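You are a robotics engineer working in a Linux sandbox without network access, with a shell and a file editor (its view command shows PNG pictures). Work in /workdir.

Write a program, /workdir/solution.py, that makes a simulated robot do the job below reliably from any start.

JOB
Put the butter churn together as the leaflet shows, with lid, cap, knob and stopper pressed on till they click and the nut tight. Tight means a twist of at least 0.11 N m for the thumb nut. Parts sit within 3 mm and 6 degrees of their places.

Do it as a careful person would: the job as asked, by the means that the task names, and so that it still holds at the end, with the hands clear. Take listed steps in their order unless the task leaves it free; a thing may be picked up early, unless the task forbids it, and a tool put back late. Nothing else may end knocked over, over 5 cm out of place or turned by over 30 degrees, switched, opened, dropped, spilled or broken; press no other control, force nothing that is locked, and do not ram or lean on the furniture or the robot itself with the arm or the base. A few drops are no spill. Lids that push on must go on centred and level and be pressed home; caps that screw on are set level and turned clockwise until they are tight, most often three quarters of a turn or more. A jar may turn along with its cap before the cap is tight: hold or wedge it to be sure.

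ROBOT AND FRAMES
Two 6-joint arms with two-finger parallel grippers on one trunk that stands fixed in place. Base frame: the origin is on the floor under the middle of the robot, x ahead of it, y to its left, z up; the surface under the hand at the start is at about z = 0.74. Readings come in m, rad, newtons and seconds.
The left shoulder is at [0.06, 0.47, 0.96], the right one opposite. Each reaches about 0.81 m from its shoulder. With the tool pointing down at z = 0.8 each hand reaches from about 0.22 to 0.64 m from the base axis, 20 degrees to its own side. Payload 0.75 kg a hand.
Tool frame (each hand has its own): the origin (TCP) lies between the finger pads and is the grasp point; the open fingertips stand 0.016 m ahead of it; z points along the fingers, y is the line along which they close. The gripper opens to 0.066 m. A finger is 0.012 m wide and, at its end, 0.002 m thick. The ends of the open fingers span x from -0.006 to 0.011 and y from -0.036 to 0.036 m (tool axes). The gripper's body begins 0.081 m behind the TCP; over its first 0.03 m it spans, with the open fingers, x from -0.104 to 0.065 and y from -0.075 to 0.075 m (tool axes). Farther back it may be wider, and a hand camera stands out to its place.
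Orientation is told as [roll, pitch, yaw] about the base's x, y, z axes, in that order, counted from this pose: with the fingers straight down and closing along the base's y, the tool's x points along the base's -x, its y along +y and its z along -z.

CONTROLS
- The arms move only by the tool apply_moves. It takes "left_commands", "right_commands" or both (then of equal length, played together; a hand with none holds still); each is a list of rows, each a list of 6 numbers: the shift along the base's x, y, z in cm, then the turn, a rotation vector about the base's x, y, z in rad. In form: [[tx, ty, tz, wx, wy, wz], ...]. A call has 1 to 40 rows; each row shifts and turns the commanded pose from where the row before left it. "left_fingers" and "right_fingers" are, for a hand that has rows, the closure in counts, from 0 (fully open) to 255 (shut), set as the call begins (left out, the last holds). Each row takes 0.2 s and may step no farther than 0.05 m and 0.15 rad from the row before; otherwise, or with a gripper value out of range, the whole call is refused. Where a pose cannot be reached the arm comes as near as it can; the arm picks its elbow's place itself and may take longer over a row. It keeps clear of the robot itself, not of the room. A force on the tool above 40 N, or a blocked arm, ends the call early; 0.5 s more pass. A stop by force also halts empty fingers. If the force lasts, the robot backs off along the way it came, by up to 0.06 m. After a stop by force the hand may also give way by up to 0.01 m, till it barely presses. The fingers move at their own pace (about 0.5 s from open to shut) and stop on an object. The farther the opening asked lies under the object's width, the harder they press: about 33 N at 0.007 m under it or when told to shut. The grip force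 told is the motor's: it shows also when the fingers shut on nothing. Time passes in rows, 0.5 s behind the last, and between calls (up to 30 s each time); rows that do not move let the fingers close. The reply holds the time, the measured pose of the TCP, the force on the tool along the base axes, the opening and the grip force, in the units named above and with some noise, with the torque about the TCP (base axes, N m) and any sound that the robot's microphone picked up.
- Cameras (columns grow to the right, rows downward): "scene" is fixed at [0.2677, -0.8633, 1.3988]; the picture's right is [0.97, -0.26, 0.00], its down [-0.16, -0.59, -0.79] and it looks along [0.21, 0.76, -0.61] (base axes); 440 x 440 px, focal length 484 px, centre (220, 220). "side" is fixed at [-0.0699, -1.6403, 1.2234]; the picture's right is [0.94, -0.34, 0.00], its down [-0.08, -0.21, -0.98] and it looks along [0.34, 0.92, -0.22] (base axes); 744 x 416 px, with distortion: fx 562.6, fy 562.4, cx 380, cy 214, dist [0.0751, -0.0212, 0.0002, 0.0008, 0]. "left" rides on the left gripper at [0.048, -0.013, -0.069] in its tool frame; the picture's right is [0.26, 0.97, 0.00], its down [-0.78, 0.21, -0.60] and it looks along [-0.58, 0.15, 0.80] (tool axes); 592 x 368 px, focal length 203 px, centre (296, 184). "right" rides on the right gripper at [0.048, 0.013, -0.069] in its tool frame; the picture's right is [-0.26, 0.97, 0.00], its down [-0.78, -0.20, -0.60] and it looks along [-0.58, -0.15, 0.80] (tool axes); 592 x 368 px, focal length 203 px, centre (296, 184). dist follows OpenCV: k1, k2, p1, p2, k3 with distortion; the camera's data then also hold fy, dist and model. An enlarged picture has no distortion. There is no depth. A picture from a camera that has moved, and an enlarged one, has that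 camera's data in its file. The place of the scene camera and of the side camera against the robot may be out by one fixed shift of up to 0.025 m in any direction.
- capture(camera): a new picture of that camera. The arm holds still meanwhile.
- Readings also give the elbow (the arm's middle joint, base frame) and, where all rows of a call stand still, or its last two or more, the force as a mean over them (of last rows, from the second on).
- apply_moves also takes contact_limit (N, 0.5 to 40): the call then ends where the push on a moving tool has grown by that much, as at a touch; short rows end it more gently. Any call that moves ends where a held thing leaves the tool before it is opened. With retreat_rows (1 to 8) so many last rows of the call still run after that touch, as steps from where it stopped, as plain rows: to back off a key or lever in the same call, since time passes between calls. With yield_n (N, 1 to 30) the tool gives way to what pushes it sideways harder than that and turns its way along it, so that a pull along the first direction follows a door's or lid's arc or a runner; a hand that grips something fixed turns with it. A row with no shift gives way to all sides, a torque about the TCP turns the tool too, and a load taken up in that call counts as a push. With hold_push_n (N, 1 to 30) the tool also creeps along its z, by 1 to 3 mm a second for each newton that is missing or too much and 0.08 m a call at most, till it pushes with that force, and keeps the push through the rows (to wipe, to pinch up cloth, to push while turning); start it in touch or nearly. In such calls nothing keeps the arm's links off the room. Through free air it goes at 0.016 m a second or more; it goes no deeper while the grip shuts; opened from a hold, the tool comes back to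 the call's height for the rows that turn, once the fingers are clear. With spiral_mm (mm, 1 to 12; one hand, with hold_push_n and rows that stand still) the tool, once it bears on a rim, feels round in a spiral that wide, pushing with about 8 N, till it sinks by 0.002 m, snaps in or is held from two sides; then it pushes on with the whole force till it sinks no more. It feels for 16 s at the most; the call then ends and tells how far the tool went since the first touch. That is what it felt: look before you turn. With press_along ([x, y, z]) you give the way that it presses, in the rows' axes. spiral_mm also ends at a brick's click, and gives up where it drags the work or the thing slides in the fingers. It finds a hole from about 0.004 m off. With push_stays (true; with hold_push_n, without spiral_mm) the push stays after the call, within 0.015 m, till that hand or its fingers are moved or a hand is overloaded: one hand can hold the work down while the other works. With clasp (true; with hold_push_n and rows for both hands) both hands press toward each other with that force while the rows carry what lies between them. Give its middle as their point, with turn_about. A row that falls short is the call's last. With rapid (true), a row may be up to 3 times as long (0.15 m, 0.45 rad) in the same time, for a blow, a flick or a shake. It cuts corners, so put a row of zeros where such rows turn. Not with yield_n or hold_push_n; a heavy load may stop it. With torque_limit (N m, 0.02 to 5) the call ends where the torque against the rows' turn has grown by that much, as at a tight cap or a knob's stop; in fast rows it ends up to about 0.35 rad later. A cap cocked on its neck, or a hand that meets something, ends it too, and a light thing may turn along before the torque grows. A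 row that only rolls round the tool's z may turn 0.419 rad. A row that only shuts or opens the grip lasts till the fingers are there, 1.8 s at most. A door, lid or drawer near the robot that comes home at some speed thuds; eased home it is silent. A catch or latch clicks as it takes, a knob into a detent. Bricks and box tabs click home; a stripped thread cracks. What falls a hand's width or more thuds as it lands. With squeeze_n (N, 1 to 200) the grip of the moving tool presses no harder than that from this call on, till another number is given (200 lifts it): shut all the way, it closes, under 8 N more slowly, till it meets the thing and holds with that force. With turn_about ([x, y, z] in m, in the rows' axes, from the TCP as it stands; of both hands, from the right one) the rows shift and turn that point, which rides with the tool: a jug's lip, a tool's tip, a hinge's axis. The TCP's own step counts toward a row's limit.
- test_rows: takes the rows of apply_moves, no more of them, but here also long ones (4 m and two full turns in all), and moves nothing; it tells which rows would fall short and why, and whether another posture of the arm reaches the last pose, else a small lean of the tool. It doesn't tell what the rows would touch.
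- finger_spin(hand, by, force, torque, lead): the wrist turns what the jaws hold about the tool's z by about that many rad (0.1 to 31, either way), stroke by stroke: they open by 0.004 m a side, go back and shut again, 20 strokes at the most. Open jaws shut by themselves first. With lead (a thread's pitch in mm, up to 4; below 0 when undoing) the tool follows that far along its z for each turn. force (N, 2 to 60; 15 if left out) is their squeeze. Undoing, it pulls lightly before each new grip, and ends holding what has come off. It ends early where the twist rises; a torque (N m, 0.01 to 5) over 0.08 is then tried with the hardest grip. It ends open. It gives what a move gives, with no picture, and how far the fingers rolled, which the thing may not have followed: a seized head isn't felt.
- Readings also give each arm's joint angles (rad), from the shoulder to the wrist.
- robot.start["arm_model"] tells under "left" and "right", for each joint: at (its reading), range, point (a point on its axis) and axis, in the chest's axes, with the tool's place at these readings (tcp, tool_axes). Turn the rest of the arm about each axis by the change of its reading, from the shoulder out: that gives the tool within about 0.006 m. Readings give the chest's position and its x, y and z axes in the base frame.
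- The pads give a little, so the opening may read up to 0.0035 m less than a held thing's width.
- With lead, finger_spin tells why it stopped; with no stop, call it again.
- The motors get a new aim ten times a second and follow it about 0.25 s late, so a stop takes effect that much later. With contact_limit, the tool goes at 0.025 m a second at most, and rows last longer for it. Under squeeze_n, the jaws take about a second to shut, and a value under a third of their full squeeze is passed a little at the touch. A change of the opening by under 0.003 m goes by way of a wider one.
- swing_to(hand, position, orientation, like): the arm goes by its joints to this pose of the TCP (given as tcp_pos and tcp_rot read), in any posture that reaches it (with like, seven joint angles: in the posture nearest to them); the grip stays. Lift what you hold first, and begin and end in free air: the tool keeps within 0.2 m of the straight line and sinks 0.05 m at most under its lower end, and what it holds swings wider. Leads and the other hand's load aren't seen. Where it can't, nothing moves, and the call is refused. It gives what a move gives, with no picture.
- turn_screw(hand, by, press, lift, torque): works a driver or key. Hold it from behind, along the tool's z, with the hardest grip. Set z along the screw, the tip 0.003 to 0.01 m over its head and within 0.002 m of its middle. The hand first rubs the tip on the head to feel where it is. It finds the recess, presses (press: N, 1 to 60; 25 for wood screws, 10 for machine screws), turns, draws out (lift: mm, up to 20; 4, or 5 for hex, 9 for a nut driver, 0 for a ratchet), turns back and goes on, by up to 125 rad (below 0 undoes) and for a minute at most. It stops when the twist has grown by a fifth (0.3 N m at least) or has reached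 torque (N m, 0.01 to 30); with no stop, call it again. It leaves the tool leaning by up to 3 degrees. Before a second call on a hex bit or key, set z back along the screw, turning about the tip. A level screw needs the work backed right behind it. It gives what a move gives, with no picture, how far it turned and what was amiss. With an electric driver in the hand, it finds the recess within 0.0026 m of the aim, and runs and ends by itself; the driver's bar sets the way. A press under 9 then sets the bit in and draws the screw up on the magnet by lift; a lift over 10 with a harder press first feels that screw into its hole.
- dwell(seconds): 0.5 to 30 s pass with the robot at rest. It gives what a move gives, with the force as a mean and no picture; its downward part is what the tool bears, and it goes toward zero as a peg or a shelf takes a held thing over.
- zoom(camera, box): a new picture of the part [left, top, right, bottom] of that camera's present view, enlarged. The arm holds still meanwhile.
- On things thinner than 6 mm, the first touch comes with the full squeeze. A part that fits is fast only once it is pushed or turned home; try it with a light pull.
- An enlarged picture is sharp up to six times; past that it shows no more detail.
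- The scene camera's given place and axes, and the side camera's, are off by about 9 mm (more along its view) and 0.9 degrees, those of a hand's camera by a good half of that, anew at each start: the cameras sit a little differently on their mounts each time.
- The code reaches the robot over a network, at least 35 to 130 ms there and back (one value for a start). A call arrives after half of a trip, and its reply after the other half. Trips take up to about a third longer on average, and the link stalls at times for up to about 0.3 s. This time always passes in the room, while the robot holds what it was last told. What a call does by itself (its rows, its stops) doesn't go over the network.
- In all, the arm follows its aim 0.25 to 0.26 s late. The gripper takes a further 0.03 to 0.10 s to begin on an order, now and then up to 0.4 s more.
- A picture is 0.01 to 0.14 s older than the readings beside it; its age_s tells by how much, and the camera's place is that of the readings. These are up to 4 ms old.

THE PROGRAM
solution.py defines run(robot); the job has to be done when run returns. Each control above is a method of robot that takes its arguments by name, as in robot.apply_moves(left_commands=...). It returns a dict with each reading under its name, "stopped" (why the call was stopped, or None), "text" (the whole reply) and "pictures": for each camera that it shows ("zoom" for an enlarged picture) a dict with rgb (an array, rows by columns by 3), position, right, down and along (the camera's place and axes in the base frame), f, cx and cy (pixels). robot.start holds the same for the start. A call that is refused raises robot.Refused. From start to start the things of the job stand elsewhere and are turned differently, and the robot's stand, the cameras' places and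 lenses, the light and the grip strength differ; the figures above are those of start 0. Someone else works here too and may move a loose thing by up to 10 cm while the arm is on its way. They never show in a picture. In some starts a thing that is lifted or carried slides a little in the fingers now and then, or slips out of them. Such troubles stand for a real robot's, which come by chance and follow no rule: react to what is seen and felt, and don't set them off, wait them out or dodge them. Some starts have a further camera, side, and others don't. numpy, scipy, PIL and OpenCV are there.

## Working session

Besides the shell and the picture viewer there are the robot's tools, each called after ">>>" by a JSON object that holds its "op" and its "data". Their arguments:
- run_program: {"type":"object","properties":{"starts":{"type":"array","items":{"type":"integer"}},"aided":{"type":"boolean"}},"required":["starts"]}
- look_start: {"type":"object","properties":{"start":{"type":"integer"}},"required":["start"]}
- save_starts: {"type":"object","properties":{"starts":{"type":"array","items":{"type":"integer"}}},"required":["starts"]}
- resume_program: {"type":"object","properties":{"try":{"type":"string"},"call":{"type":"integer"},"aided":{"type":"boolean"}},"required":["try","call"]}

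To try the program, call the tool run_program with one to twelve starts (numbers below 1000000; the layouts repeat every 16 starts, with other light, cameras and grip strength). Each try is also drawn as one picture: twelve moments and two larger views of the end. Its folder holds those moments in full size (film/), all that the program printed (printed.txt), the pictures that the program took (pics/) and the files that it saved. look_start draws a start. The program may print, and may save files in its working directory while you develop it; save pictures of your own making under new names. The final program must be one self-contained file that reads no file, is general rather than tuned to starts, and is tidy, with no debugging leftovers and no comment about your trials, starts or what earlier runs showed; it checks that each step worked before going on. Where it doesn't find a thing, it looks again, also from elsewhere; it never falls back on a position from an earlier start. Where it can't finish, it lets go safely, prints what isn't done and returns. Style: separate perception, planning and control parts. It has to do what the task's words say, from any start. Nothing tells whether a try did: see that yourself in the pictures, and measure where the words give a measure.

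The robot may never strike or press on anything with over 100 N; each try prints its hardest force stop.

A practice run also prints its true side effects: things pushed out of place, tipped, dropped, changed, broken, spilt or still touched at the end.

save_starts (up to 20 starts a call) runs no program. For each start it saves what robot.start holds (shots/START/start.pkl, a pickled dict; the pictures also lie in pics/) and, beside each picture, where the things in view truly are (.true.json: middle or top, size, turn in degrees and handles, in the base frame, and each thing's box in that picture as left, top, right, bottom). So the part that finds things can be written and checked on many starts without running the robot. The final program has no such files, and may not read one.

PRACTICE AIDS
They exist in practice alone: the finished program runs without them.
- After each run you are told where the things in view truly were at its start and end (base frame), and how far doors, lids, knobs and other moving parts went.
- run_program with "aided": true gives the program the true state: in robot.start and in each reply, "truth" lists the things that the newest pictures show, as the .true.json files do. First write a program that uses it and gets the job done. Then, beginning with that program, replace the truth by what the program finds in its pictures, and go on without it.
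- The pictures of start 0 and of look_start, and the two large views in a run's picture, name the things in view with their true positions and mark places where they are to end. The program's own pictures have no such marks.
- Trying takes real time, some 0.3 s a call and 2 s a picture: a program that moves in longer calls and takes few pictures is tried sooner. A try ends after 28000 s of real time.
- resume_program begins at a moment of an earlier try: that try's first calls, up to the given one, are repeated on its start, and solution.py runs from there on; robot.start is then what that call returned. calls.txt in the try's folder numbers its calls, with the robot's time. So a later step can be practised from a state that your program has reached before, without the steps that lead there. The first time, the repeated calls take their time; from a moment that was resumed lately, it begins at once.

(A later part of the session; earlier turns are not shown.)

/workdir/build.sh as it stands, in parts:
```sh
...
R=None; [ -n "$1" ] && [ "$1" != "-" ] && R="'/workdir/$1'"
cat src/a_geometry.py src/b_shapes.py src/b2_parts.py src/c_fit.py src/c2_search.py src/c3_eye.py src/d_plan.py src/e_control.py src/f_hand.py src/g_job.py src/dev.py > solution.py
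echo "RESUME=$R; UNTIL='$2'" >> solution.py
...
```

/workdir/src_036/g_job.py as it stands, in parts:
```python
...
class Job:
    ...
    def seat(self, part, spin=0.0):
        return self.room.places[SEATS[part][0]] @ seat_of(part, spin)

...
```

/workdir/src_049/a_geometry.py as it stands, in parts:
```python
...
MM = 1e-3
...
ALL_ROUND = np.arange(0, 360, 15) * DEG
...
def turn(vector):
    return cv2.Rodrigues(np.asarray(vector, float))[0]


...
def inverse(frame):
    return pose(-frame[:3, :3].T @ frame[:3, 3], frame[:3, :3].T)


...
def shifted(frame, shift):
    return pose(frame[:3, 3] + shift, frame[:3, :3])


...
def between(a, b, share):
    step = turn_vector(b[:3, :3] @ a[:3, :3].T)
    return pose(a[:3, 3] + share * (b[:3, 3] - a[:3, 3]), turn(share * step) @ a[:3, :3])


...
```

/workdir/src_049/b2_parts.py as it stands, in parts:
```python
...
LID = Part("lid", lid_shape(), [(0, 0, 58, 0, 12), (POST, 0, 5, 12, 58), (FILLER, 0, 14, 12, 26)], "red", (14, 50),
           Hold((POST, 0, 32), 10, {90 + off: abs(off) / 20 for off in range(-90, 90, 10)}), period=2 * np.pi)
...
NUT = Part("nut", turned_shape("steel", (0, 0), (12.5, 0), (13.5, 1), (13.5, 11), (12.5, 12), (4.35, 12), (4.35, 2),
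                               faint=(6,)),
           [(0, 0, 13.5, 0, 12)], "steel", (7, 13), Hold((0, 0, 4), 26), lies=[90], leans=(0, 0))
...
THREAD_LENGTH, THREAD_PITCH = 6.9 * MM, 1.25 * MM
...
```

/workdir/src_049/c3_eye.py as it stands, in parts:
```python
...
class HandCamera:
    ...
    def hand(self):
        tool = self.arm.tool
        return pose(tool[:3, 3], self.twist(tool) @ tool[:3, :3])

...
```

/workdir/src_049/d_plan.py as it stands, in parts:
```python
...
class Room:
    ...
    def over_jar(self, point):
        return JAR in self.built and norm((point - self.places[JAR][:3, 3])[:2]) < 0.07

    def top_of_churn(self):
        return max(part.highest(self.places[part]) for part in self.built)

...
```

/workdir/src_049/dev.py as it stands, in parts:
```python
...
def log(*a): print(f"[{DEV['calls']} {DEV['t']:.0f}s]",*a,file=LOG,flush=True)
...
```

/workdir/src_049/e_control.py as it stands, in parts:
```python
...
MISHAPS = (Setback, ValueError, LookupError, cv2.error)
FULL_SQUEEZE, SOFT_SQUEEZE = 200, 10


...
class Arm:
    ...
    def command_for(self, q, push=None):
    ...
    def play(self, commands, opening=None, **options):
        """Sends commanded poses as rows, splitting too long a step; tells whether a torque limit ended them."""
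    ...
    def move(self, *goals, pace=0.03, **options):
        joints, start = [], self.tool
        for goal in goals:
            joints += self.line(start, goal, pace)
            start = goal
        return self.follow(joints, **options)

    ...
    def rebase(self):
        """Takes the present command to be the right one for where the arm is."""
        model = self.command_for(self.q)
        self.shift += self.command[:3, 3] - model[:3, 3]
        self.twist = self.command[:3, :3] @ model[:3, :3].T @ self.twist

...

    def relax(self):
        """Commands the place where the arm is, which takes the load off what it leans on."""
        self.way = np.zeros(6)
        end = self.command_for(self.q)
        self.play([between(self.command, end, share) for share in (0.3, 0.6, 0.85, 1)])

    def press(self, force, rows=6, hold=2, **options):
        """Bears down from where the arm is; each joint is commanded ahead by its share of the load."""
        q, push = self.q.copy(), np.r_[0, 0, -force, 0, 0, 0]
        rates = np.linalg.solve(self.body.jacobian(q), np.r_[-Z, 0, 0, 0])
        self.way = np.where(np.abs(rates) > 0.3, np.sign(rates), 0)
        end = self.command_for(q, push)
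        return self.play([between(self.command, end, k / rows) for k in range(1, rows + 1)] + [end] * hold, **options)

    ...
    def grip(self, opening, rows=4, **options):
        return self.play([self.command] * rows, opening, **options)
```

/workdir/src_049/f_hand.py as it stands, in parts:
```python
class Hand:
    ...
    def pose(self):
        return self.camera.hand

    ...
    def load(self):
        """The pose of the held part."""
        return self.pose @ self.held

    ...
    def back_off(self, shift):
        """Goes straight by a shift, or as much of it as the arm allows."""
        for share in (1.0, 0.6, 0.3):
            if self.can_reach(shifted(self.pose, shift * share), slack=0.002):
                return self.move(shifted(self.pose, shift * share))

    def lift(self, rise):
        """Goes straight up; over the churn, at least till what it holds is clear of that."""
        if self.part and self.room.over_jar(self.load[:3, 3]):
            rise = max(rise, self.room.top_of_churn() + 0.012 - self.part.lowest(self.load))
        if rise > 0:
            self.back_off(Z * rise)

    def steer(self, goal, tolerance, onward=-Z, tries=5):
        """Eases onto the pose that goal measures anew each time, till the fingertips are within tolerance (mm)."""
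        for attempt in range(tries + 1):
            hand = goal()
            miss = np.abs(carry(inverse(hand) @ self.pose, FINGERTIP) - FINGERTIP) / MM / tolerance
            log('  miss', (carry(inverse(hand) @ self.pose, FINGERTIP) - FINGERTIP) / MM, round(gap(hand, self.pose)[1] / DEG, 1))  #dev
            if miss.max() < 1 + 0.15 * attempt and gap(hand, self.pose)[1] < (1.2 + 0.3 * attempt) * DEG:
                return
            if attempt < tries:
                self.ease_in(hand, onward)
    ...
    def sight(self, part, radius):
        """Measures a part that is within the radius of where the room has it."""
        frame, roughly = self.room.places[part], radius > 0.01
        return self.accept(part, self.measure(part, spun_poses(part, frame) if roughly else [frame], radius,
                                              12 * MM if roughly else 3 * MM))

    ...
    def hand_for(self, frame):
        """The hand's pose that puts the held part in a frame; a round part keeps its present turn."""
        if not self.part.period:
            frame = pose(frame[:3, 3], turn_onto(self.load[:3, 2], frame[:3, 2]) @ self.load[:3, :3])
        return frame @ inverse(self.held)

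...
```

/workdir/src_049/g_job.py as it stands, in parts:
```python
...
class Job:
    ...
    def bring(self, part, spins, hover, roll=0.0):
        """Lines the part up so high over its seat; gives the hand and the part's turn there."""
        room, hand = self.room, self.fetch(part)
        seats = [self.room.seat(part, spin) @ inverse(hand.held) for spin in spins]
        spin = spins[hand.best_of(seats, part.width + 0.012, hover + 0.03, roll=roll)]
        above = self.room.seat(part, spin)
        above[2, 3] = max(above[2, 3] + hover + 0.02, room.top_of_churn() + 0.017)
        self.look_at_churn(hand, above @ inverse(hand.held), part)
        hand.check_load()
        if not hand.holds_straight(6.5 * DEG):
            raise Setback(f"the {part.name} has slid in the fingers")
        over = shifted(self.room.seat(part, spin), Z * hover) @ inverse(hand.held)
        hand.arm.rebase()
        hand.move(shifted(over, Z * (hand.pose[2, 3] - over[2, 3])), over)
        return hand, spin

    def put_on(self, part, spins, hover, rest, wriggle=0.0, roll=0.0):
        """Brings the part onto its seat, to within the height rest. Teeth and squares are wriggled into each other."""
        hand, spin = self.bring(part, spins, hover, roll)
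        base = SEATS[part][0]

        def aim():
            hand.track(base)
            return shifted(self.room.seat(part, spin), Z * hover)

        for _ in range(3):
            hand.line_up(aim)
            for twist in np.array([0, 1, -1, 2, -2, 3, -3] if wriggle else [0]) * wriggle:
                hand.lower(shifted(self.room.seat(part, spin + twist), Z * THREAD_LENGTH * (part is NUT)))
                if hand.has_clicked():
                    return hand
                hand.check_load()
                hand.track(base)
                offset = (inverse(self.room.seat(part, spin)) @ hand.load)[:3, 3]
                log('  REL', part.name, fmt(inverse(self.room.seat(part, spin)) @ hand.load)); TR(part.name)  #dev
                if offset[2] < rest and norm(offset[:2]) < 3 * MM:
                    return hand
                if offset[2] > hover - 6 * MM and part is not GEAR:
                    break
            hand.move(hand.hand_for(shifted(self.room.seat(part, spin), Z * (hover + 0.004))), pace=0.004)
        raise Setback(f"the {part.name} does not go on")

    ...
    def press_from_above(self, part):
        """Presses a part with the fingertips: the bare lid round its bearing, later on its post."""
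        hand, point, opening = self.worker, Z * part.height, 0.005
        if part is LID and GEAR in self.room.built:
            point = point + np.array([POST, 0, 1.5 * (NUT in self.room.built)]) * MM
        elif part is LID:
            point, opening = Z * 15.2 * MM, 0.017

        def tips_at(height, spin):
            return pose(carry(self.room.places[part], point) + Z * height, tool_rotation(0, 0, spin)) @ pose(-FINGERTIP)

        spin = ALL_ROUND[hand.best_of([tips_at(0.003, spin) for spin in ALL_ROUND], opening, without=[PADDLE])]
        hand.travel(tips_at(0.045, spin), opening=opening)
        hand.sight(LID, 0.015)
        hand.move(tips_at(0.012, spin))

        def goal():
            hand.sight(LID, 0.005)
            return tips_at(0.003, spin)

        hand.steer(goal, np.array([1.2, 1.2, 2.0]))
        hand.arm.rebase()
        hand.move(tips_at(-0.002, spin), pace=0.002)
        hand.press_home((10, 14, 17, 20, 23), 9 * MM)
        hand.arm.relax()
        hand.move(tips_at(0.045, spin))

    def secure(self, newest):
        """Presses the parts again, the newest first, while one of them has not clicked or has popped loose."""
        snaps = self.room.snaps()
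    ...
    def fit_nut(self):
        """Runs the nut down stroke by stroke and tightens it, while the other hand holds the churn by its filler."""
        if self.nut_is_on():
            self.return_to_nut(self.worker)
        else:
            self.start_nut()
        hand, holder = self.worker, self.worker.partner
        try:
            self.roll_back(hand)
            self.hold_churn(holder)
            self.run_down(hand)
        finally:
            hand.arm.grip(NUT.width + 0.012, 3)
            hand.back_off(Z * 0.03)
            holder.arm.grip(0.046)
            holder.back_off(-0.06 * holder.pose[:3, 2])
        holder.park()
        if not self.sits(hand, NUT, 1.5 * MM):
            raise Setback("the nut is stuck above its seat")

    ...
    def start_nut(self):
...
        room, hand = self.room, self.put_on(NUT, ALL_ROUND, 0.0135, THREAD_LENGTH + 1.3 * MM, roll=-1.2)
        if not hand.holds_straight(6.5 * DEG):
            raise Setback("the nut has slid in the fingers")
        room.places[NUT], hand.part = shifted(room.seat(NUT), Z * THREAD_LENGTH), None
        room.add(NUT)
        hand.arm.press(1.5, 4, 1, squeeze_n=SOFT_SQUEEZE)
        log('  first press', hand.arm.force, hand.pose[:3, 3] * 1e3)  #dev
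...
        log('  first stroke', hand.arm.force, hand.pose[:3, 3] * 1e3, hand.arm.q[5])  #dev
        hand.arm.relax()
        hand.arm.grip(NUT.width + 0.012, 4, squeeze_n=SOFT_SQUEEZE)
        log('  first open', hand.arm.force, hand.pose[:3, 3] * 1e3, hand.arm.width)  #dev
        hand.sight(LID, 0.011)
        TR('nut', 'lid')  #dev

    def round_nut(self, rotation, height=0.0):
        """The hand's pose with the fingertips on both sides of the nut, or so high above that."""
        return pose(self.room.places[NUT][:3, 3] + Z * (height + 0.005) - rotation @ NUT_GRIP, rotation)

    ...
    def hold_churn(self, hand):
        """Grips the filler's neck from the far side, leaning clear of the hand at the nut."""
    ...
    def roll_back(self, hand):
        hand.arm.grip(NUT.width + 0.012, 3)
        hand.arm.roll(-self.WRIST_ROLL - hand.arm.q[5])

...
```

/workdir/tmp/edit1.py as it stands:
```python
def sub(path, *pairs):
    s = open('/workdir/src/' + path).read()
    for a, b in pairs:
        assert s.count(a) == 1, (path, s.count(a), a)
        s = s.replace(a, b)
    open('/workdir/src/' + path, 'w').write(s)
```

```bash
cd /workdir; F='lean\|truth \(jar\|paddle\|gear\|cap\|leaflet\|wheel\|nut\|knob\)'; echo 33; awk -F'[][ ]' '$2>=580 && $2<=690' runs/049_start33/log.txt | grep -v "$F" | cut -c1-150; grep 'INSPECT wheel' runs/049_start33/log.txt | cut -c1-150
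```

```text
33
[580 1069s] track lid 0.69 0.92 n418 [264.7 -12.5 861.4] tilt 0.1 yaw -173.8 v197
[581 1069s]   INSPECT knob 0.93 0.98 n162 [-0.1  0.2  1. ] tilt 1.1 yaw -164.6 v198
[581 1069s] CHECKPOINT knob call 581 cpu 110
[581 1069s] ===== stopper
[584 1077s] sight stopper 0.61 1.00 n150 [ 641.2 -347.1  747.3] tilt 2.0 yaw -0.0 v199
[588 1080s] sight stopper 0.61 1.00 n150 [ 642.4 -347.   747.7] tilt 0.4 yaw 0.0 v200
[590 1083s] sight stopper 0.63 1.00 n149 [ 642.1 -346.8  748.3] tilt 0.1 yaw -0.0 v201
[590 1083s]   miss [-0.14  0.65 -2.87] 0.5
[592 1086s] sight stopper 0.62 1.00 n148 [ 642.  -346.9  748.1] tilt 0.1 yaw -0.0 v202
[592 1086s]   miss [-0.36 -0.92 -1.35] 0.4
[594 1089s]   gripped 0.0243 33.0 [ 5.6  1.  30.3] tilt 170.0 yaw -168.3 [0.21 0.97 0.97 0.   1.03 0.09]
[596 1091s]   load 0.79 0.94 [ 4.5 -0.3 28.6] tilt 170.3 yaw -168.2 0.0243 v203
[598 1100s] sight lid 0.78 0.94 n259 [266.7 -12.1 861.6] tilt 0.8 yaw -173.6 v204
[599 1100s] sight lid 0.76 0.94 n260 [265.4 -13.  861.7] tilt 0.1 yaw -173.5 v205
[601 1100s]   INSPECT wheel 0.70 0.97 n288 [ 0.4 -0.   0.1] tilt 0.5 yaw -175.6 v207
[602 1100s]   load 0.80 0.77 [ 4.6 -0.3 28.8] tilt 170.3 yaw -168.2 0.0243 v208
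[604 1109s] track lid 0.77 0.88 n71 [265.2 -13.  861.8] tilt 0.3 yaw -173.6 v209
[604 1109s]   miss [-0.93 -2.06  1.32] 0.5
[606 1112s] track lid 0.79 0.89 n71 [265.4 -13.  861.7] tilt 0.4 yaw -173.6 v210
[606 1112s]   miss [-0.75 -0.49  0.49] 0.3
[607 1112s]   load 0.96 1.00 [ 6.4  0.5 26.9] tilt 166.8 yaw -168.1 0.0243 v211
[608 1112s] track lid 0.79 0.87 n71 [265.4 -13.  861.7] tilt 0.5 yaw -173.6 v212
[608 1112s]   miss [ 0.48 -0.47 -1.16] 4.7
[610 1114s] track lid 0.75 0.75 n91 [265.6 -13.2 861.8] tilt 0.6 yaw -173.6 v213
[610 1114s]   miss [-0.02 -0.66  0.01] 0.1
[615 1114s]   load 0.57 0.50 [13.9 -0.5 19.6] tilt 164.1 yaw -168.1 0.0243 v216
[615 1114s] SETBACK the stopper cannot be made out in the hand 
[615 1114s]    truth lid [0.266, -0.014, 0.891] -174.0 tilt 0 [0.862, 0.92]
[615 1114s]    truth stopper [0.301, -0.011, 0.9] 103.0 tilt 4 [0.888, 0.913]
[615 1114s]    truth gun [0.441, 0.777, 0.769] 10.0 tilt 0 [0.74, 0.798]
[615 1114s]    truth base [0.33, -0.364, 0.444] -90.0 tilt 0 [0.39, 0.499]
[620 1125s] sight lid 0.67 0.93 n360 [264.7 -12.6 861.5] tilt 0.0 yaw -173.7 v217
[621 1125s] sight lid 0.67 0.96 n358 [264.8 -12.7 861.6] tilt 0.0 yaw -173.7 v218
[623 1125s]   INSPECT wheel 0.61 0.93 n381 [0.2 0.1 0. ] tilt 0.3 yaw -175.5 v220
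[624 1125s]   load 0.75 0.92 [ 4.5 -0.2 28.8] tilt 170.4 yaw -168.2 0.0243 v221
[626 1136s] track lid 0.65 0.54 n104 [264.8 -12.2 862.1] tilt 1.1 yaw -173.8 v222
[626 1136s]   miss [ 0.15 -1.7   4.37] 0.8
[628 1138s] track lid 0.48 0.45 n121 [264.5 -12.8 861.9] tilt 0.2 yaw -174.2 v223
[628 1138s]   miss [0.48 1.04 7.13] 1.8
[630 1141s] track lid 0.66 0.55 n115 [264.5 -12.3 862. ] tilt 1.0 yaw -174.7 v224
[630 1141s]   miss [-1.07  0.44 -0.15] 1.0
[632 1144s] track lid 0.52 0.43 n133 [263.9 -12.8 862. ] tilt 0.8 yaw -175.1 v225
[632 1144s]   miss [-1.42  0.59  1.97] 1.1
[634 1146s] track lid 0.67 0.50 n105 [264.7 -12.  862.1] tilt 2.0 yaw -175.9 v226
[634 1146s]   miss [-0.39 -1.59 -1.57] 2.4
[636 1149s] track lid 0.41 0.35 n146 [264.  -12.6 862. ] tilt 0.5 yaw -176.5 v227
[636 1149s]   miss [-1.51  1.72 -0.58] 2.0
[641 1149s]   load 0.63 0.00 [12.7  1.2 18.1] tilt 170.2 yaw -168.2 0.0243 v230
[642 1149s] track lid 0.57 0.64 n108 [264.4 -12.8 861.9] tilt 0.8 yaw -176.6 v231
[642 1149s]   miss [  6.72   2.75 -10.69] 1.4
[644 1154s] track lid 0.59 0.57 n89 [263.8 -13.  862.3] tilt 1.3 yaw -177.0 v232
[644 1154s]   miss [-2.28  1.93 -4.13] 0.1
[646 1157s] track lid 0.72 0.62 n86 [264.2 -13.2 862. ] tilt 1.5 yaw -177.0 v233
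[646 1157s]   miss [-3.32 -0.63 -3.94] 0.3
[648 1159s] track lid 0.69 0.62 n88 [265.  -12.8 861.5] tilt 0.7 yaw -176.5 v234
[648 1159s]   miss [-0.56 -1.94 -5.03] 1.2
[650 1161s] track lid 0.66 0.57 n93 [264.5 -12.8 862.3] tilt 1.2 yaw -176.9 v235
[650 1161s]   miss [-1.45  1.21 -3.96] 0.2
[652 1164s] track lid 0.72 0.62 n90 [264.5 -12.6 862.2] tilt 1.3 yaw -177.1 v236
[652 1164s]   miss [-1.29  1.16 -4.15] 0.6
[657 1164s]   load 0.62 0.38 [ 4.2 -0.3 29.6] tilt 168.7 yaw -168.2 0.0243 v239
[658 1164s] track lid 0.67 0.55 n96 [264.7 -12.5 862.2] tilt 1.3 yaw -177.3 v240
[658 1164s]   miss [-9.86  0.18  7.55] 1.9
[660 1168s] track lid 0.46 0.31 n142 [263.8 -13.3 862.1] tilt 2.2 yaw -177.6 v241
[660 1168s]   miss [-2.03 -3.33  5.76] 1.7
[662 1170s] track lid 0.54 0.43 n129 [263.5 -13.3 862.2] tilt 2.0 yaw -178.4 v242
[662 1170s]   miss [-1.67 -2.78  5.18] 0.2
[664 1173s] track lid 0.56 0.41 n116 [260.2 -12.7 863.7] tilt 3.6 yaw 179.9 v243
[664 1173s]   miss [-2.   -1.76  6.08] 2.3
[666 1176s] track lid 0.49 0.33 n146 [258.8 -13.2 864. ] tilt 3.7 yaw -180.0 v244
[666 1176s]   miss [-2.01  1.28  3.09] 0.9
[668 1178s] track lid 0.42 0.37 n141 [257.1 -13.8 865. ] tilt 3.8 yaw -179.9 v245
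[668 1178s]   miss [0.15 0.58 2.46] 1.3
[673 1178s]   load 0.58 0.00 [12.1  1.6 12.6] tilt 165.0 yaw -168.0 0.0243 v248
[674 1183s]   lower 8.0 [-1.56  0.8  18.08] [ 7.5 14.8  0.3]
[675 1185s]   lower 8.0 [-2.33  1.81 10.62] [1.9 3.1 4.7]
[676 1187s]   > apply_moves None HEARD snap
[676 1187s]   lower 8.0 [-1.2   2.47  8.45] [ 2.8  4.5 12.6]
[677 1189s]   press 6 [ 6.8  8.1 15.6] [296.6 -11.7 906.8] 13.2
[678 1191s]   eased [ 3.3  0.7 10.6] [296.7 -11.6 906.8] 11.6
[679 1193s]   opened [ 0.4 -0.4  4.1] [292.8 -11.1 903.3] 0.0358
[681 1195s] track lid 0.50 0.63 n126 [262.9 -13.6 862.3] tilt 4.2 yaw 179.8 v249
[682 1195s]   INSPECT stopper 0.29 0.00 n59 [ 3.2 -2.4  4. ] tilt 0.8 yaw -174.3 v250
[682 1195s]    truth stopper [0.299, -0.012, 0.889] 119.0 tilt 0 [0.878, 0.9]
[684 1200s] sight lid 0.70 0.75 n372 [264.4 -12.8 861.9] tilt 0.2 yaw -173.8 v251
[685 1200s] sight lid 0.65 0.74 n407 [264.4 -13.1 862. ] tilt 0.1 yaw -173.9 v252
[687 1200s]   INSPECT wheel 0.61 0.79 n480 [-0.1 -0.2  0.2] tilt 0.4 yaw -155.0 v254
[688 1200s]   INSPECT stopper 0.51 0.34 n64 [-0.6 -0.3  0.4] tilt 1.5 yaw -174.3 v255
[688 1200s]    truth stopper [0.299, -0.012, 0.889] 119.0 tilt 0 [0.878, 0.9]
[688 1200s] CHECKPOINT stopper call 688 cpu 144
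[689 1212s] END ['jar', 'paddle', 'lid', 'gear', 'cap', 'wheel', 'nut', 'knob', 'stopper'] cpu 144
[374 605s]   INSPECT wheel 0.69 0.92 n554 [ 0.1  0.4 -0.3] tilt 0.0 yaw 137.0 v128
[394 636s]   INSPECT wheel 0.57 0.95 n424 [ 0.2  0.5 -1.2] tilt 0.4 yaw 137.7 v137
[514 959s]   INSPECT wheel 0.54 0.89 n400 [ 0.5  0.3 -0.3] tilt 1.0 yaw -176.0 v173
[568 1047s]   INSPECT wheel 0.63 0.94 n454 [ 0.6 -0.4 -0.5] tilt 0.7 yaw -176.0 v193
[601 1100s]   INSPECT wheel 0.70 0.97 n288 [ 0.4 -0.   0.1] tilt 0.5 yaw -175.6 v207
[623 1125s]   INSPECT wheel 0.61 0.93 n381 [0.2 0.1 0. ] tilt 0.3 yaw -175.5 v220
[687 1200s]   INSPECT wheel 0.61 0.79 n480 [-0.1 -0.2  0.2] tilt 0.4 yaw -155.0 v254
```

```bash
cd /workdir; F='lean\|truth \(jar\|paddle\|gear\|cap\|leaflet\|knob\)'; awk -F'[][ ]' '$2>=392 && $2<=516' runs/049_start33/log.txt | grep -v "$F" | cut -c1-130; for f in runs/049*/log.txt runs/047*/log.txt; do echo $f $(grep 'INSPECT wheel' $f | sed 's/.*yaw \([-0-9.]*\).*/\1/'); done
```

```text
[392 636s] sight lid 0.73 0.65 n347 [273.1   0.7 861.8] tilt 0.2 yaw -179.3 v135
[394 636s]   INSPECT wheel 0.57 0.95 n424 [ 0.2  0.5 -1.2] tilt 0.4 yaw 137.7 v137
[394 636s]    truth wheel [0.249, -0.012, 0.901] -41.0 tilt 0 [0.878, 0.924]
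[395 636s]   load 0.69 0.85 [ 0.7 -0.1 19.9] tilt 178.9 yaw -87.3 0.0248 v138
[397 644s] track lid 0.70 0.72 n342 [273.3   0.7 861.7] tilt 0.0 yaw -179.3 v139
[397 644s]   miss [-0.16  0.24  0.57] 0.2
[398 644s]   load 0.65 0.94 [ 0.7  0.  19.8] tilt 178.8 yaw -87.3 0.0248 v140
[399 646s]   lower 8.0 [ 1.38 -0.31  0.25] [ 2.3 11.4 15.2]
[400 646s]   load 0.66 0.96 [ 0.7 -0.  19.8] tilt 178.8 yaw -87.3 0.0248 v141
[401 646s] track lid 0.71 0.70 n338 [273.3   1.  861.5] tilt 0.0 yaw -179.4 v142
[401 646s]   REL nut [-0.6 -0.7  7.4] tilt 0.1 yaw 0.2
[401 646s]    truth nut [0.238, -0.002, 0.922] -4.0 tilt 0 [0.916, 0.928]
[402 648s]   first press [ -4.7 -12.8   0. ] [235.9   0.2 934.8]
[404 664s]   first stroke [ 5.2 11.4  5.6] [236.2  -0.5 924.3] 2.83516690230856
[406 667s]   first open [-0.1  0.8 -0.4] [236.4  -0.1 924.6] 0.0386
[407 667s] sight lid 0.71 0.95 n276 [274.9  -0.4 862.1] tilt 0.9 yaw -179.1 v143
[407 667s]    truth nut [0.237, -0.002, 0.921] 128.0 tilt 0 [0.915, 0.927]
[407 667s]    truth lid [0.275, -0.001, 0.891] -179.0 tilt 0 [0.862, 0.92]
[412 684s] sight lid 0.65 0.67 n360 [264.6  -0.5 847.8] tilt 1.0 yaw 178.7 v144
[414 689s] sight lid 0.54 0.63 n435 [263.2  -0.2 849.1] tilt 0.3 yaw 178.8 v145
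[416 692s] sight lid 0.53 0.63 n420 [262.9  -0.2 849.4] tilt 0.2 yaw 178.8 v146
[416 692s]   miss [ 1.58  0.65 -2.66] 0.4
[418 694s] sight lid 0.53 0.64 n418 [263.   -0.2 849.5] tilt 0.1 yaw 178.8 v147
[418 694s]   miss [-0.27 -0.86 -1.04] 0.5
[422 699s] track nut 0.74 0.87 n187 [235.6  -1.7 915.9] tilt 0.5 yaw -179.2 v148
[422 699s]   miss [ 2.13  0.61 13.33] 1.8
[424 702s] track nut 0.72 1.00 n186 [235.8  -1.6 915.9] tilt 0.3 yaw -179.2 v149
[424 702s]   miss [-1.63  1.38 -0.68] 1.2
[426 704s] track nut 0.70 1.00 n186 [235.6  -1.7 915.9] tilt 0.2 yaw -179.2 v150
[426 704s]   miss [-0.11  0.95  1.25] 0.6
[430 730s]   stroke False 2.8348562081365487 0.06204739318861051 5.8 [1.7 3.9 6.8]
[434 741s] track nut 0.71 0.89 n187 [232.4  -8.1 915. ] tilt 2.1 yaw -178.4 v151
[434 741s]   miss [ 6.11 -0.44  1.58] 0.6
[436 743s] track nut 0.71 0.99 n185 [232.1  -8.  915. ] tilt 1.6 yaw -178.4 v152
[436 743s]   miss [-1.07 -0.09 -2.78] 0.4
[438 746s] track nut 0.70 0.97 n186 [232.2  -8.1 914.9] tilt 1.4 yaw -178.4 v153
[438 746s]   miss [-0.93 -0.15 -1.29] 0.1
[442 770s]   stroke False 2.829975225840519 0.07747111340409148 4.6 [0.7 2.1 1.7]
[446 781s] track nut 0.71 1.00 n186 [231.2 -10.3 914.4] tilt 1.5 yaw -178.4 v154
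[446 781s]   miss [ 0.51 -0.05  0.9 ] 0.5
[450 806s]   stroke False 2.833462286733619 0.010040688320221208 3.5 [ 5.9 13.   5.4]
[454 817s] track nut 0.72 0.96 n187 [231.3 -11.6 913.3] tilt 1.8 yaw -178.4 v155
[454 817s]   miss [ 0.31 -1.03  2.55] 1.3
[456 819s] track nut 0.69 1.00 n186 [231.4 -11.6 913.6] tilt 1.8 yaw -178.4 v156
[456 819s]   miss [-1.71 -0.45 -2.66] 0.4
[458 822s] track nut 0.71 1.00 n185 [231.4 -11.7 913.5] tilt 1.8 yaw -178.4 v157
[458 822s]   miss [-1.73  1.62 -1.51] 0.2
[460 824s] track nut 0.68 0.99 n186 [231.3 -11.8 913.5] tilt 1.8 yaw -178.4 v158
[460 824s]   miss [ 0.1  -0.2  -1.02] 0.1
[464 848s]   stroke False 2.84457384830937 0.0709100332604041 2.4 [ 1.7  4.  -0.5]
[468 859s] track nut 0.69 0.96 n186 [230.1 -12.7 912.5] tilt 1.9 yaw -178.4 v159
[468 859s]   miss [ 0.12 -0.36  1.62] 0.6
[470 861s] track nut 0.70 0.98 n186 [230.2 -12.7 912.5] tilt 1.9 yaw -178.4 v160
[470 861s]   miss [-1.78 -0.66  0.27] 0.4
[472 864s] track nut 0.69 0.99 n185 [230.4 -12.7 912.1] tilt 2.0 yaw -178.4 v161
[472 864s]   miss [-2.2  -0.74 -0.65] 0.1
[474 866s] track nut 0.70 0.99 n185 [230.6 -12.7 912.5] tilt 1.9 yaw -178.4 v162
[474 866s]   miss [-2.09  0.25  1.59] 0.3
[476 868s] track nut 0.69 0.98 n186 [230.6 -12.5 912.5] tilt 1.9 yaw -178.4 v163
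[476 868s]   miss [-0.03  0.   -1.39] 0.2
[480 892s]   stroke False 2.8319894499077427 0.03047743158334999 1.3 [ 5.5 11.5  5.9]
[484 902s] track nut 0.70 0.99 n185 [230.3 -13.6 911. ] tilt 1.7 yaw -178.4 v164
[484 902s]   miss [-0.32 -1.63  0.13] 0.5
[486 905s] track nut 0.70 1.00 n185 [230.4 -13.6 911. ] tilt 1.7 yaw -178.4 v165
[486 905s]   miss [-1.58  0.56 -1.91] 0.1
[488 907s] track nut 0.69 1.00 n185 [230.3 -13.4 910.8] tilt 1.7 yaw -178.4 v166
[488 907s]   miss [-1.52  0.94 -0.41] 0.1
[490 909s] track nut 0.69 1.00 n185 [230.4 -13.8 910.8] tilt 1.7 yaw -178.4 v167
[490 909s]   miss [-2.23  0.66 -1.48] 0.2
[492 912s] track nut 0.68 1.00 n185 [230.4 -13.7 911. ] tilt 1.7 yaw -178.4 v168
[492 912s]   miss [-1.51 -1.72  0.8 ] 0.1
[496 937s]   > apply_moves stopped in row 26 (right hand): the torque grew by the amount asked; the commanded pose is now the meas
[496 937s]   stroke True 2.3718247966644106 -0.16107074186967552 0.2 [-4.  -8.9 -0.2]
[501 942s]   tighten [0.21 0.32 0.31 0.3 ] 0.025
[502 942s]    truth nut [0.229, -0.014, 0.916] 5.0 tilt 2 [0.91, 0.923]
[502 942s]    truth lid [0.267, -0.01, 0.892] -174.0 tilt 2 [0.861, 0.923]
[509 956s] track lid 0.35 0.46 n309 [265.8 -13.6 860.6] tilt 2.7 yaw -177.3 v169
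[511 959s] sight lid 0.45 0.42 n346 [265.2 -13.7 862. ] tilt 0.4 yaw -173.8 v170
[512 959s] sight lid 0.45 0.40 n344 [265.2 -13.8 861.5] tilt 0.5 yaw -174.3 v171
[514 959s]   INSPECT wheel 0.54 0.89 n400 [ 0.5  0.3 -0.3] tilt 1.0 yaw -176.0 v173
[514 959s]    truth wheel [0.243, -0.016, 0.901] 10.0 tilt 0 [0.878, 0.924]
[515 959s]   INSPECT nut 0.70 1.00 n186 [0.3 0.5 0.8] tilt 0.8 yaw 0.0 v174
[515 959s]    truth nut [0.228, -0.018, 0.915] 5.0 tilt 0 [0.909, 0.921]
[515 959s] CHECKPOINT nut call 515 cpu 100
[515 959s] ===== knob
runs/049_start11/log.txt -124.0 -123.8 -124.8 -123.7
runs/049_start16/log.txt 131.1 131.1 131.2 132.6
runs/049_start19/log.txt -135.0 -136.5
runs/049_start21/log.txt 137.5 137.5 137.9 139.2
runs/049_start22/log.txt 126.3 126.2 126.2 127.4
runs/049_start23/log.txt 138.9 139.1 139.0 138.4 138.5
runs/049_start27/log.txt -124.9 -124.8 -124.6 -126.6
runs/049_start28/log.txt 130.6 130.9 130.9 130.4 131.5
runs/049_start33/log.txt 137.0 137.7 -176.0 -176.0 -175.6 -175.5 -155.0
runs/049_start45/log.txt 139.8 140.2 140.4 140.5
runs/049_start47/log.txt 140.5 140.7 140.5 140.1 140.9
runs/049_start7/log.txt 131.9 132.4 131.7 133.5
runs/047_start11/log.txt -123.6 -123.6
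runs/047_start14/log.txt 141.2 141.2 141.3 140.6
runs/047_start2/log.txt 132.1 132.2 132.7 131.8 132.7
runs/047_start20/log.txt 134.3 134.9 133.9 133.6
runs/047_start22/log.txt 123.6 123.8 122.8 120.7
runs/047_start26/log.txt 129.9 130.0 130.7 131.4 131.6 131.2
runs/047_start30/log.txt 137.7 137.5 137.4 137.9
runs/047_start4/log.txt 129.9 130.3 130.4 128.5
runs/047_start6/log.txt 127.2 127.3 126.1 125.8
runs/047_start7/log.txt 132.4 132.9
runs/047_start8/log.txt -132.4 -132.5 -132.7 -134.4
runs/047_start9/log.txt 130.6 130.5 131.2 130.6
```

```bash
cd /workdir; for f in runs/04[5789]_start*/log.txt; do grep -A1 'REL nut' $f | grep -v '^--' | sed 's/^[^R t]*//' | paste - - | sed 's/.*REL nut\(.*\)tilt \([0-9.]*\) yaw.*truth nut \[.*, \(0.9[0-9]*\)\] .* tilt \([0-9]*\).*/\1 t\2 true \3 T\4/' | sed "s|^|$(basename $(dirname $f))|"; done | sort -k1,1 | awk '{printf "%s | ", $0; if (NR%2==0) print ""}'
```

```text
045_start0 [-0.2  0.3  7.7]  t0.7 true 0.923 T0 | 045_start1 [-0.7 -0.7  7.8]  t0.6 true 0.923 T0 | 
045_start10 [-0.5  0.4  7.9]  t0.8 true 0.922 T0 | 045_start12 [0.1 0.4 8.2]  t0.6 true 0.923 T0 | 
045_start12 [0.1 0.5 8.3]  t0.7 true 0.923 T0 | 045_start13 [ 0.2 -0.   8.5]  t0.7 true 0.923 T1 | 
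045_start13 [-0.  -0.2  8.7]  t0.7 true 0.923 T1 | 045_start13 [-0.3 -0.2  8.1]  t0.5 true 0.922 T1 | 
045_start13 [-0.5 -0.3  8.4]  t0.7 true 0.923 T1 | 045_start13 [-1.  -0.4  8.4]  t0.4 true 0.923 T0 | 
045_start15 [-1.1  0.3  8. ]  t0.2 true 0.922 T0 | 045_start3 [-0.3 -0.4  6.9]  t0.5 true 0.922 T0 | 
045_start5 [-0.3  0.2  7.7]  t0.6 true 0.922 T0 | 045_start7 [-0.6  0.3  6.7]  t0.6 true 0.922 T0 | 
047_start11 [-0.1  0.2  6.1]  t0.4 true 0.922 T0 | 047_start14 [0.  0.1 7.2]  t0.8 true 0.922 T0 | 
047_start2 [-0.4  0.1  7.7]  t0.2 true 0.923 T0 | 047_start20 [-0.7 -0.4  7.6]  t0.7 true 0.922 T0 | 
047_start22 [-0.1  0.6  6.6]  t0.4 true 0.922 T0 | 047_start26 [-0.1  0.2  7.2]  t1.4 true 0.923 T0 | 
047_start26 [-0.4 -0.5  8.5]  t0.4 true 0.924 T0 | 047_start26 [-0.5 -0.4  8.3]  t0.3 true 0.923 T0 | 
047_start26 [-0.6 -0.6  8.5]  t0.3 true 0.923 T0 | 047_start30 [ 0.4 -0.   6.9]  t0.4 true 0.922 T0 | 
047_start4 [0.1 0.7 6.4]  t0.6 true 0.922 T0 | 047_start6 [-1.2 -0.1  7.5]  t0.3 true 0.922 T0 | 
047_start7 [-0.4 -0.   7.2]  t0.7 true 0.923 T0 | 047_start8 [-0.8 -0.1  7.1]  t0.0 true 0.922 T0 | 
047_start9 [ 0.1 -0.4  7.3]  t1.4 true 0.922 T0 | 048_start11 [-0.2  0.1  6.2]  t0.5 true 0.922 T0 | 
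048_start19 [-0.3 -0.   7.3]  t0.1 true 0.922 T0 | 048_start21 [-0.4  0.5  7.6]  t0.4 true 0.922 T0 | 
048_start23 [-0.6 -0.2  7.6]  t0.2 true 0.922 T0 | 048_start27 [-0.6 -0.7  7.5]  t1.4 true 0.922 T0 | 
048_start28 [-0.4 -0.2  7.3]  t0.6 true 0.922 T0 | 048_start33 [-0.5 -0.7  7.4]  t0.9 true 0.922 T0 | 
048_start42 [-0.5  0.3  7.7]  t0.4 true 0.922 T0 | 048_start45 [-0.6  0.2  7.7]  t0.5 true 0.922 T0 | 
048_start47 [-0.2  0.4  7.1]  t1.0 true 0.922 T0 | 048_start7 [-0.7  0.5  7.1]  t0.1 true 0.922 T0 | 
049_start11 [ 0.2 -0.3  7.1]  t0.2 true 0.923 T0 | 049_start16 [-0.3  0.2  7.2]  t1.0 true 0.922 T0 | 
049_start21 [-0.1 -0.4  8.2]  t0.2 true 0.923 T0 | 049_start22 [ 0.3 -0.3  7.4]  t0.4 true 0.923 T0 | 
049_start23 [-0.1 -0.1  7.1]  t1.1 true 0.922 T0 | 049_start27 [-0.2 -0.8  7.6]  t0.4 true 0.922 T0 | 
049_start28 [ 0.4 -0.4  7.6]  t0.6 true 0.922 T0 | 049_start33 [-0.6 -0.7  7.4]  t0.1 true 0.922 T0 | 
049_start45 [-0.7  0.4  7.5]  t0.7 true 0.922 T0 | 049_start47 [-1.2  0.5  7.6]  t0.5 true 0.922 T0 | 
049_start7 [-0.8  0.3  6.9]  t1.0 true 0.922 T0 | 
```

```bash
cd /workdir/tmp; cat > e60.py <<'EOF'
from edit1 import sub
sub('e_control.py',
("FULL_SQUEEZE, SOFT_SQUEEZE = 200, 10\n","FULL_SQUEEZE, SOFT_SQUEEZE, LIGHT_SQUEEZE = 200, 10, 5  # N\n"),
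("""        \"\"\"Commands the place where the arm is, which takes the load off what it leans on.\"\"\"
        self.way = np.zeros(6)
        end = self.command_for(self.q)
        self.play([between(self.command, end, share) for share in (0.3, 0.6, 0.85, 1)])
""","""        \"\"\"Commands the place where the arm is: it then neither leans on anything nor creeps on while it waits.\"\"\"
        self.way = np.zeros(6)
        end = self.command_for(self.q)
        self.play([between(self.command, end, share) for share in (0.3, 0.6, 0.85, 1)], **options)
"""),
("    def relax(self):","    def relax(self, **options):"),
)
sub('f_hand.py',
("""        if rise > 0:
            self.back_off(Z * rise)
""","""        if rise > 0:
            self.draw_up(rise)

    def draw_up(self, rise):
        \"\"\"Goes straight up; a nut that has caught its thread slips out of the fingers rather than lift the churn.\"\"\"
        lightly = self.part is NUT and self.room.over_jar(self.load[:3, 3])
        if lightly:
            self.arm.grip(0.0, 3, squeeze_n=LIGHT_SQUEEZE)
        self.back_off(Z * rise)
        if lightly:
            self.arm.grip(0.0, 3)
"""),
)
sub('g_job.py',
("""        \"\"\"Lines the part up so high over its seat; gives the hand and the part's turn there.\"\"\"""",
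 """        \"\"\"Takes the part to a little above the height hover over its seat; gives the hand and the part's turn.\"\"\""""),
("""        above[2, 3] = max(above[2, 3] + hover + 0.02, room.top_of_churn() + 0.017)""",
 """        above[2, 3] = max(above[2, 3] + hover + 0.022, room.top_of_churn() + 0.017)"""),
("""        over = shifted(self.room.seat(part, spin), Z * hover) @ inverse(hand.held)
        hand.arm.rebase()
        hand.move(shifted(over, Z * (hand.pose[2, 3] - over[2, 3])), over)
""","""        over = shifted(self.room.seat(part, spin), Z * (hover + 0.007)) @ inverse(hand.held)
        hand.arm.rebase()
        hand.move(shifted(over, Z * (hand.pose[2, 3] - over[2, 3])), over)
        hand.arm.rebase()
"""),
("""            hand.move(hand.hand_for(shifted(self.room.seat(part, spin), Z * (hover + 0.004))), pace=0.004)
        raise""","""            hand.draw_up(hover + 0.006 - offset[2])
        raise"""),
("""            self.roll_back(hand)
            self.hold_churn(holder)
""","""            hand.arm.relax()
            self.roll_back(hand)
            self.hold_churn(holder)
"""),
("""self.put_on(NUT, ALL_ROUND, 0.0135, THREAD_LENGTH + 1.3 * MM, roll=-1.2)""","""self.put_on(NUT, ALL_ROUND, 0.0145, THREAD_LENGTH + 2.4 * MM, roll=-1.2)"""),
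("""        hand.arm.press(1.5, 4, 1, squeeze_n=SOFT_SQUEEZE)
""","""        hand.arm.press(2.0, 4, 1)
        hand.arm.relax(squeeze_n=SOFT_SQUEEZE)
"""),
("""        hand.arm.relax()
        hand.arm.grip(NUT.width + 0.012, 4, squeeze_n=SOFT_SQUEEZE)
        log('  first open', hand.arm.force, hand.pose[:3, 3] * 1e3, hand.arm.width)  #dev
        hand.sight(LID, 0.011)
""","""        hand.arm.grip(NUT.width + 0.012, 4, squeeze_n=SOFT_SQUEEZE)
        log('  first open', hand.arm.force, hand.pose[:3, 3] * 1e3, hand.arm.width)  #dev
        hand.sight(LID, 0.011)
        log('  first height', (hand.pose - self.round_nut(hand.pose[:3, :3]))[:3, 3] * 1e3)  #dev
        hand.lift((self.round_nut(hand.pose[:3, :3]) - hand.pose)[2, 3] - 0.002)
"""),
)
EOF
python3 e60.py; cd ..; ./build.sh; grep -n 'def start_nut' -A24 src/g_job.py
```

```text
515:    def start_nut(self):
516-        """Sets the nut on the post and gives it a first stroke, with a soft grip that cannot wrench the lid."""
517-        room, hand = self.room, self.put_on(NUT, ALL_ROUND, 0.0145, THREAD_LENGTH + 2.4 * MM, roll=-1.2)
518-        if not hand.holds_straight(6.5 * DEG):
519-            raise Setback("the nut has slid in the fingers")
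520-        room.places[NUT], hand.part = shifted(room.seat(NUT), Z * THREAD_LENGTH), None
521-        room.add(NUT)
522-        hand.arm.press(2.0, 4, 1)
523-        hand.arm.relax(squeeze_n=SOFT_SQUEEZE)
524-        log('  first press', hand.arm.force, hand.pose[:3, 3] * 1e3)  #dev
525-        hand.arm.roll(self.WRIST_ROLL - hand.arm.q[5], 0.08, 0.7 * MM, torque_limit=0.08)
526-        log('  first stroke', hand.arm.force, hand.pose[:3, 3] * 1e3, hand.arm.q[5])  #dev
527-        hand.arm.grip(NUT.width + 0.012, 4, squeeze_n=SOFT_SQUEEZE)
528-        log('  first open', hand.arm.force, hand.pose[:3, 3] * 1e3, hand.arm.width)  #dev
529-        hand.sight(LID, 0.011)
530-        log('  first height', (hand.pose - self.round_nut(hand.pose[:3, :3]))[:3, 3] * 1e3)  #dev
531-        hand.lift((self.round_nut(hand.pose[:3, :3]) - hand.pose)[2, 3] - 0.002)
532-        TR('nut', 'lid')  #dev
533-
534-    def round_nut(self, rotation, height=0.0):
535-        """The hand's pose with the fingertips on both sides of the nut, or so high above that."""
536-        return pose(self.room.places[NUT][:3, 3] + Z * (height + 0.005) - rotation @ NUT_GRIP, rotation)
537-
538-    def return_to_nut(self, hand):
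539-        rotations = [tool_rotation(0, 0, spin) for spin in ALL_ROUND]
```

```bash
cd /workdir; cp -r src src_050
```

```text
(no output)
```

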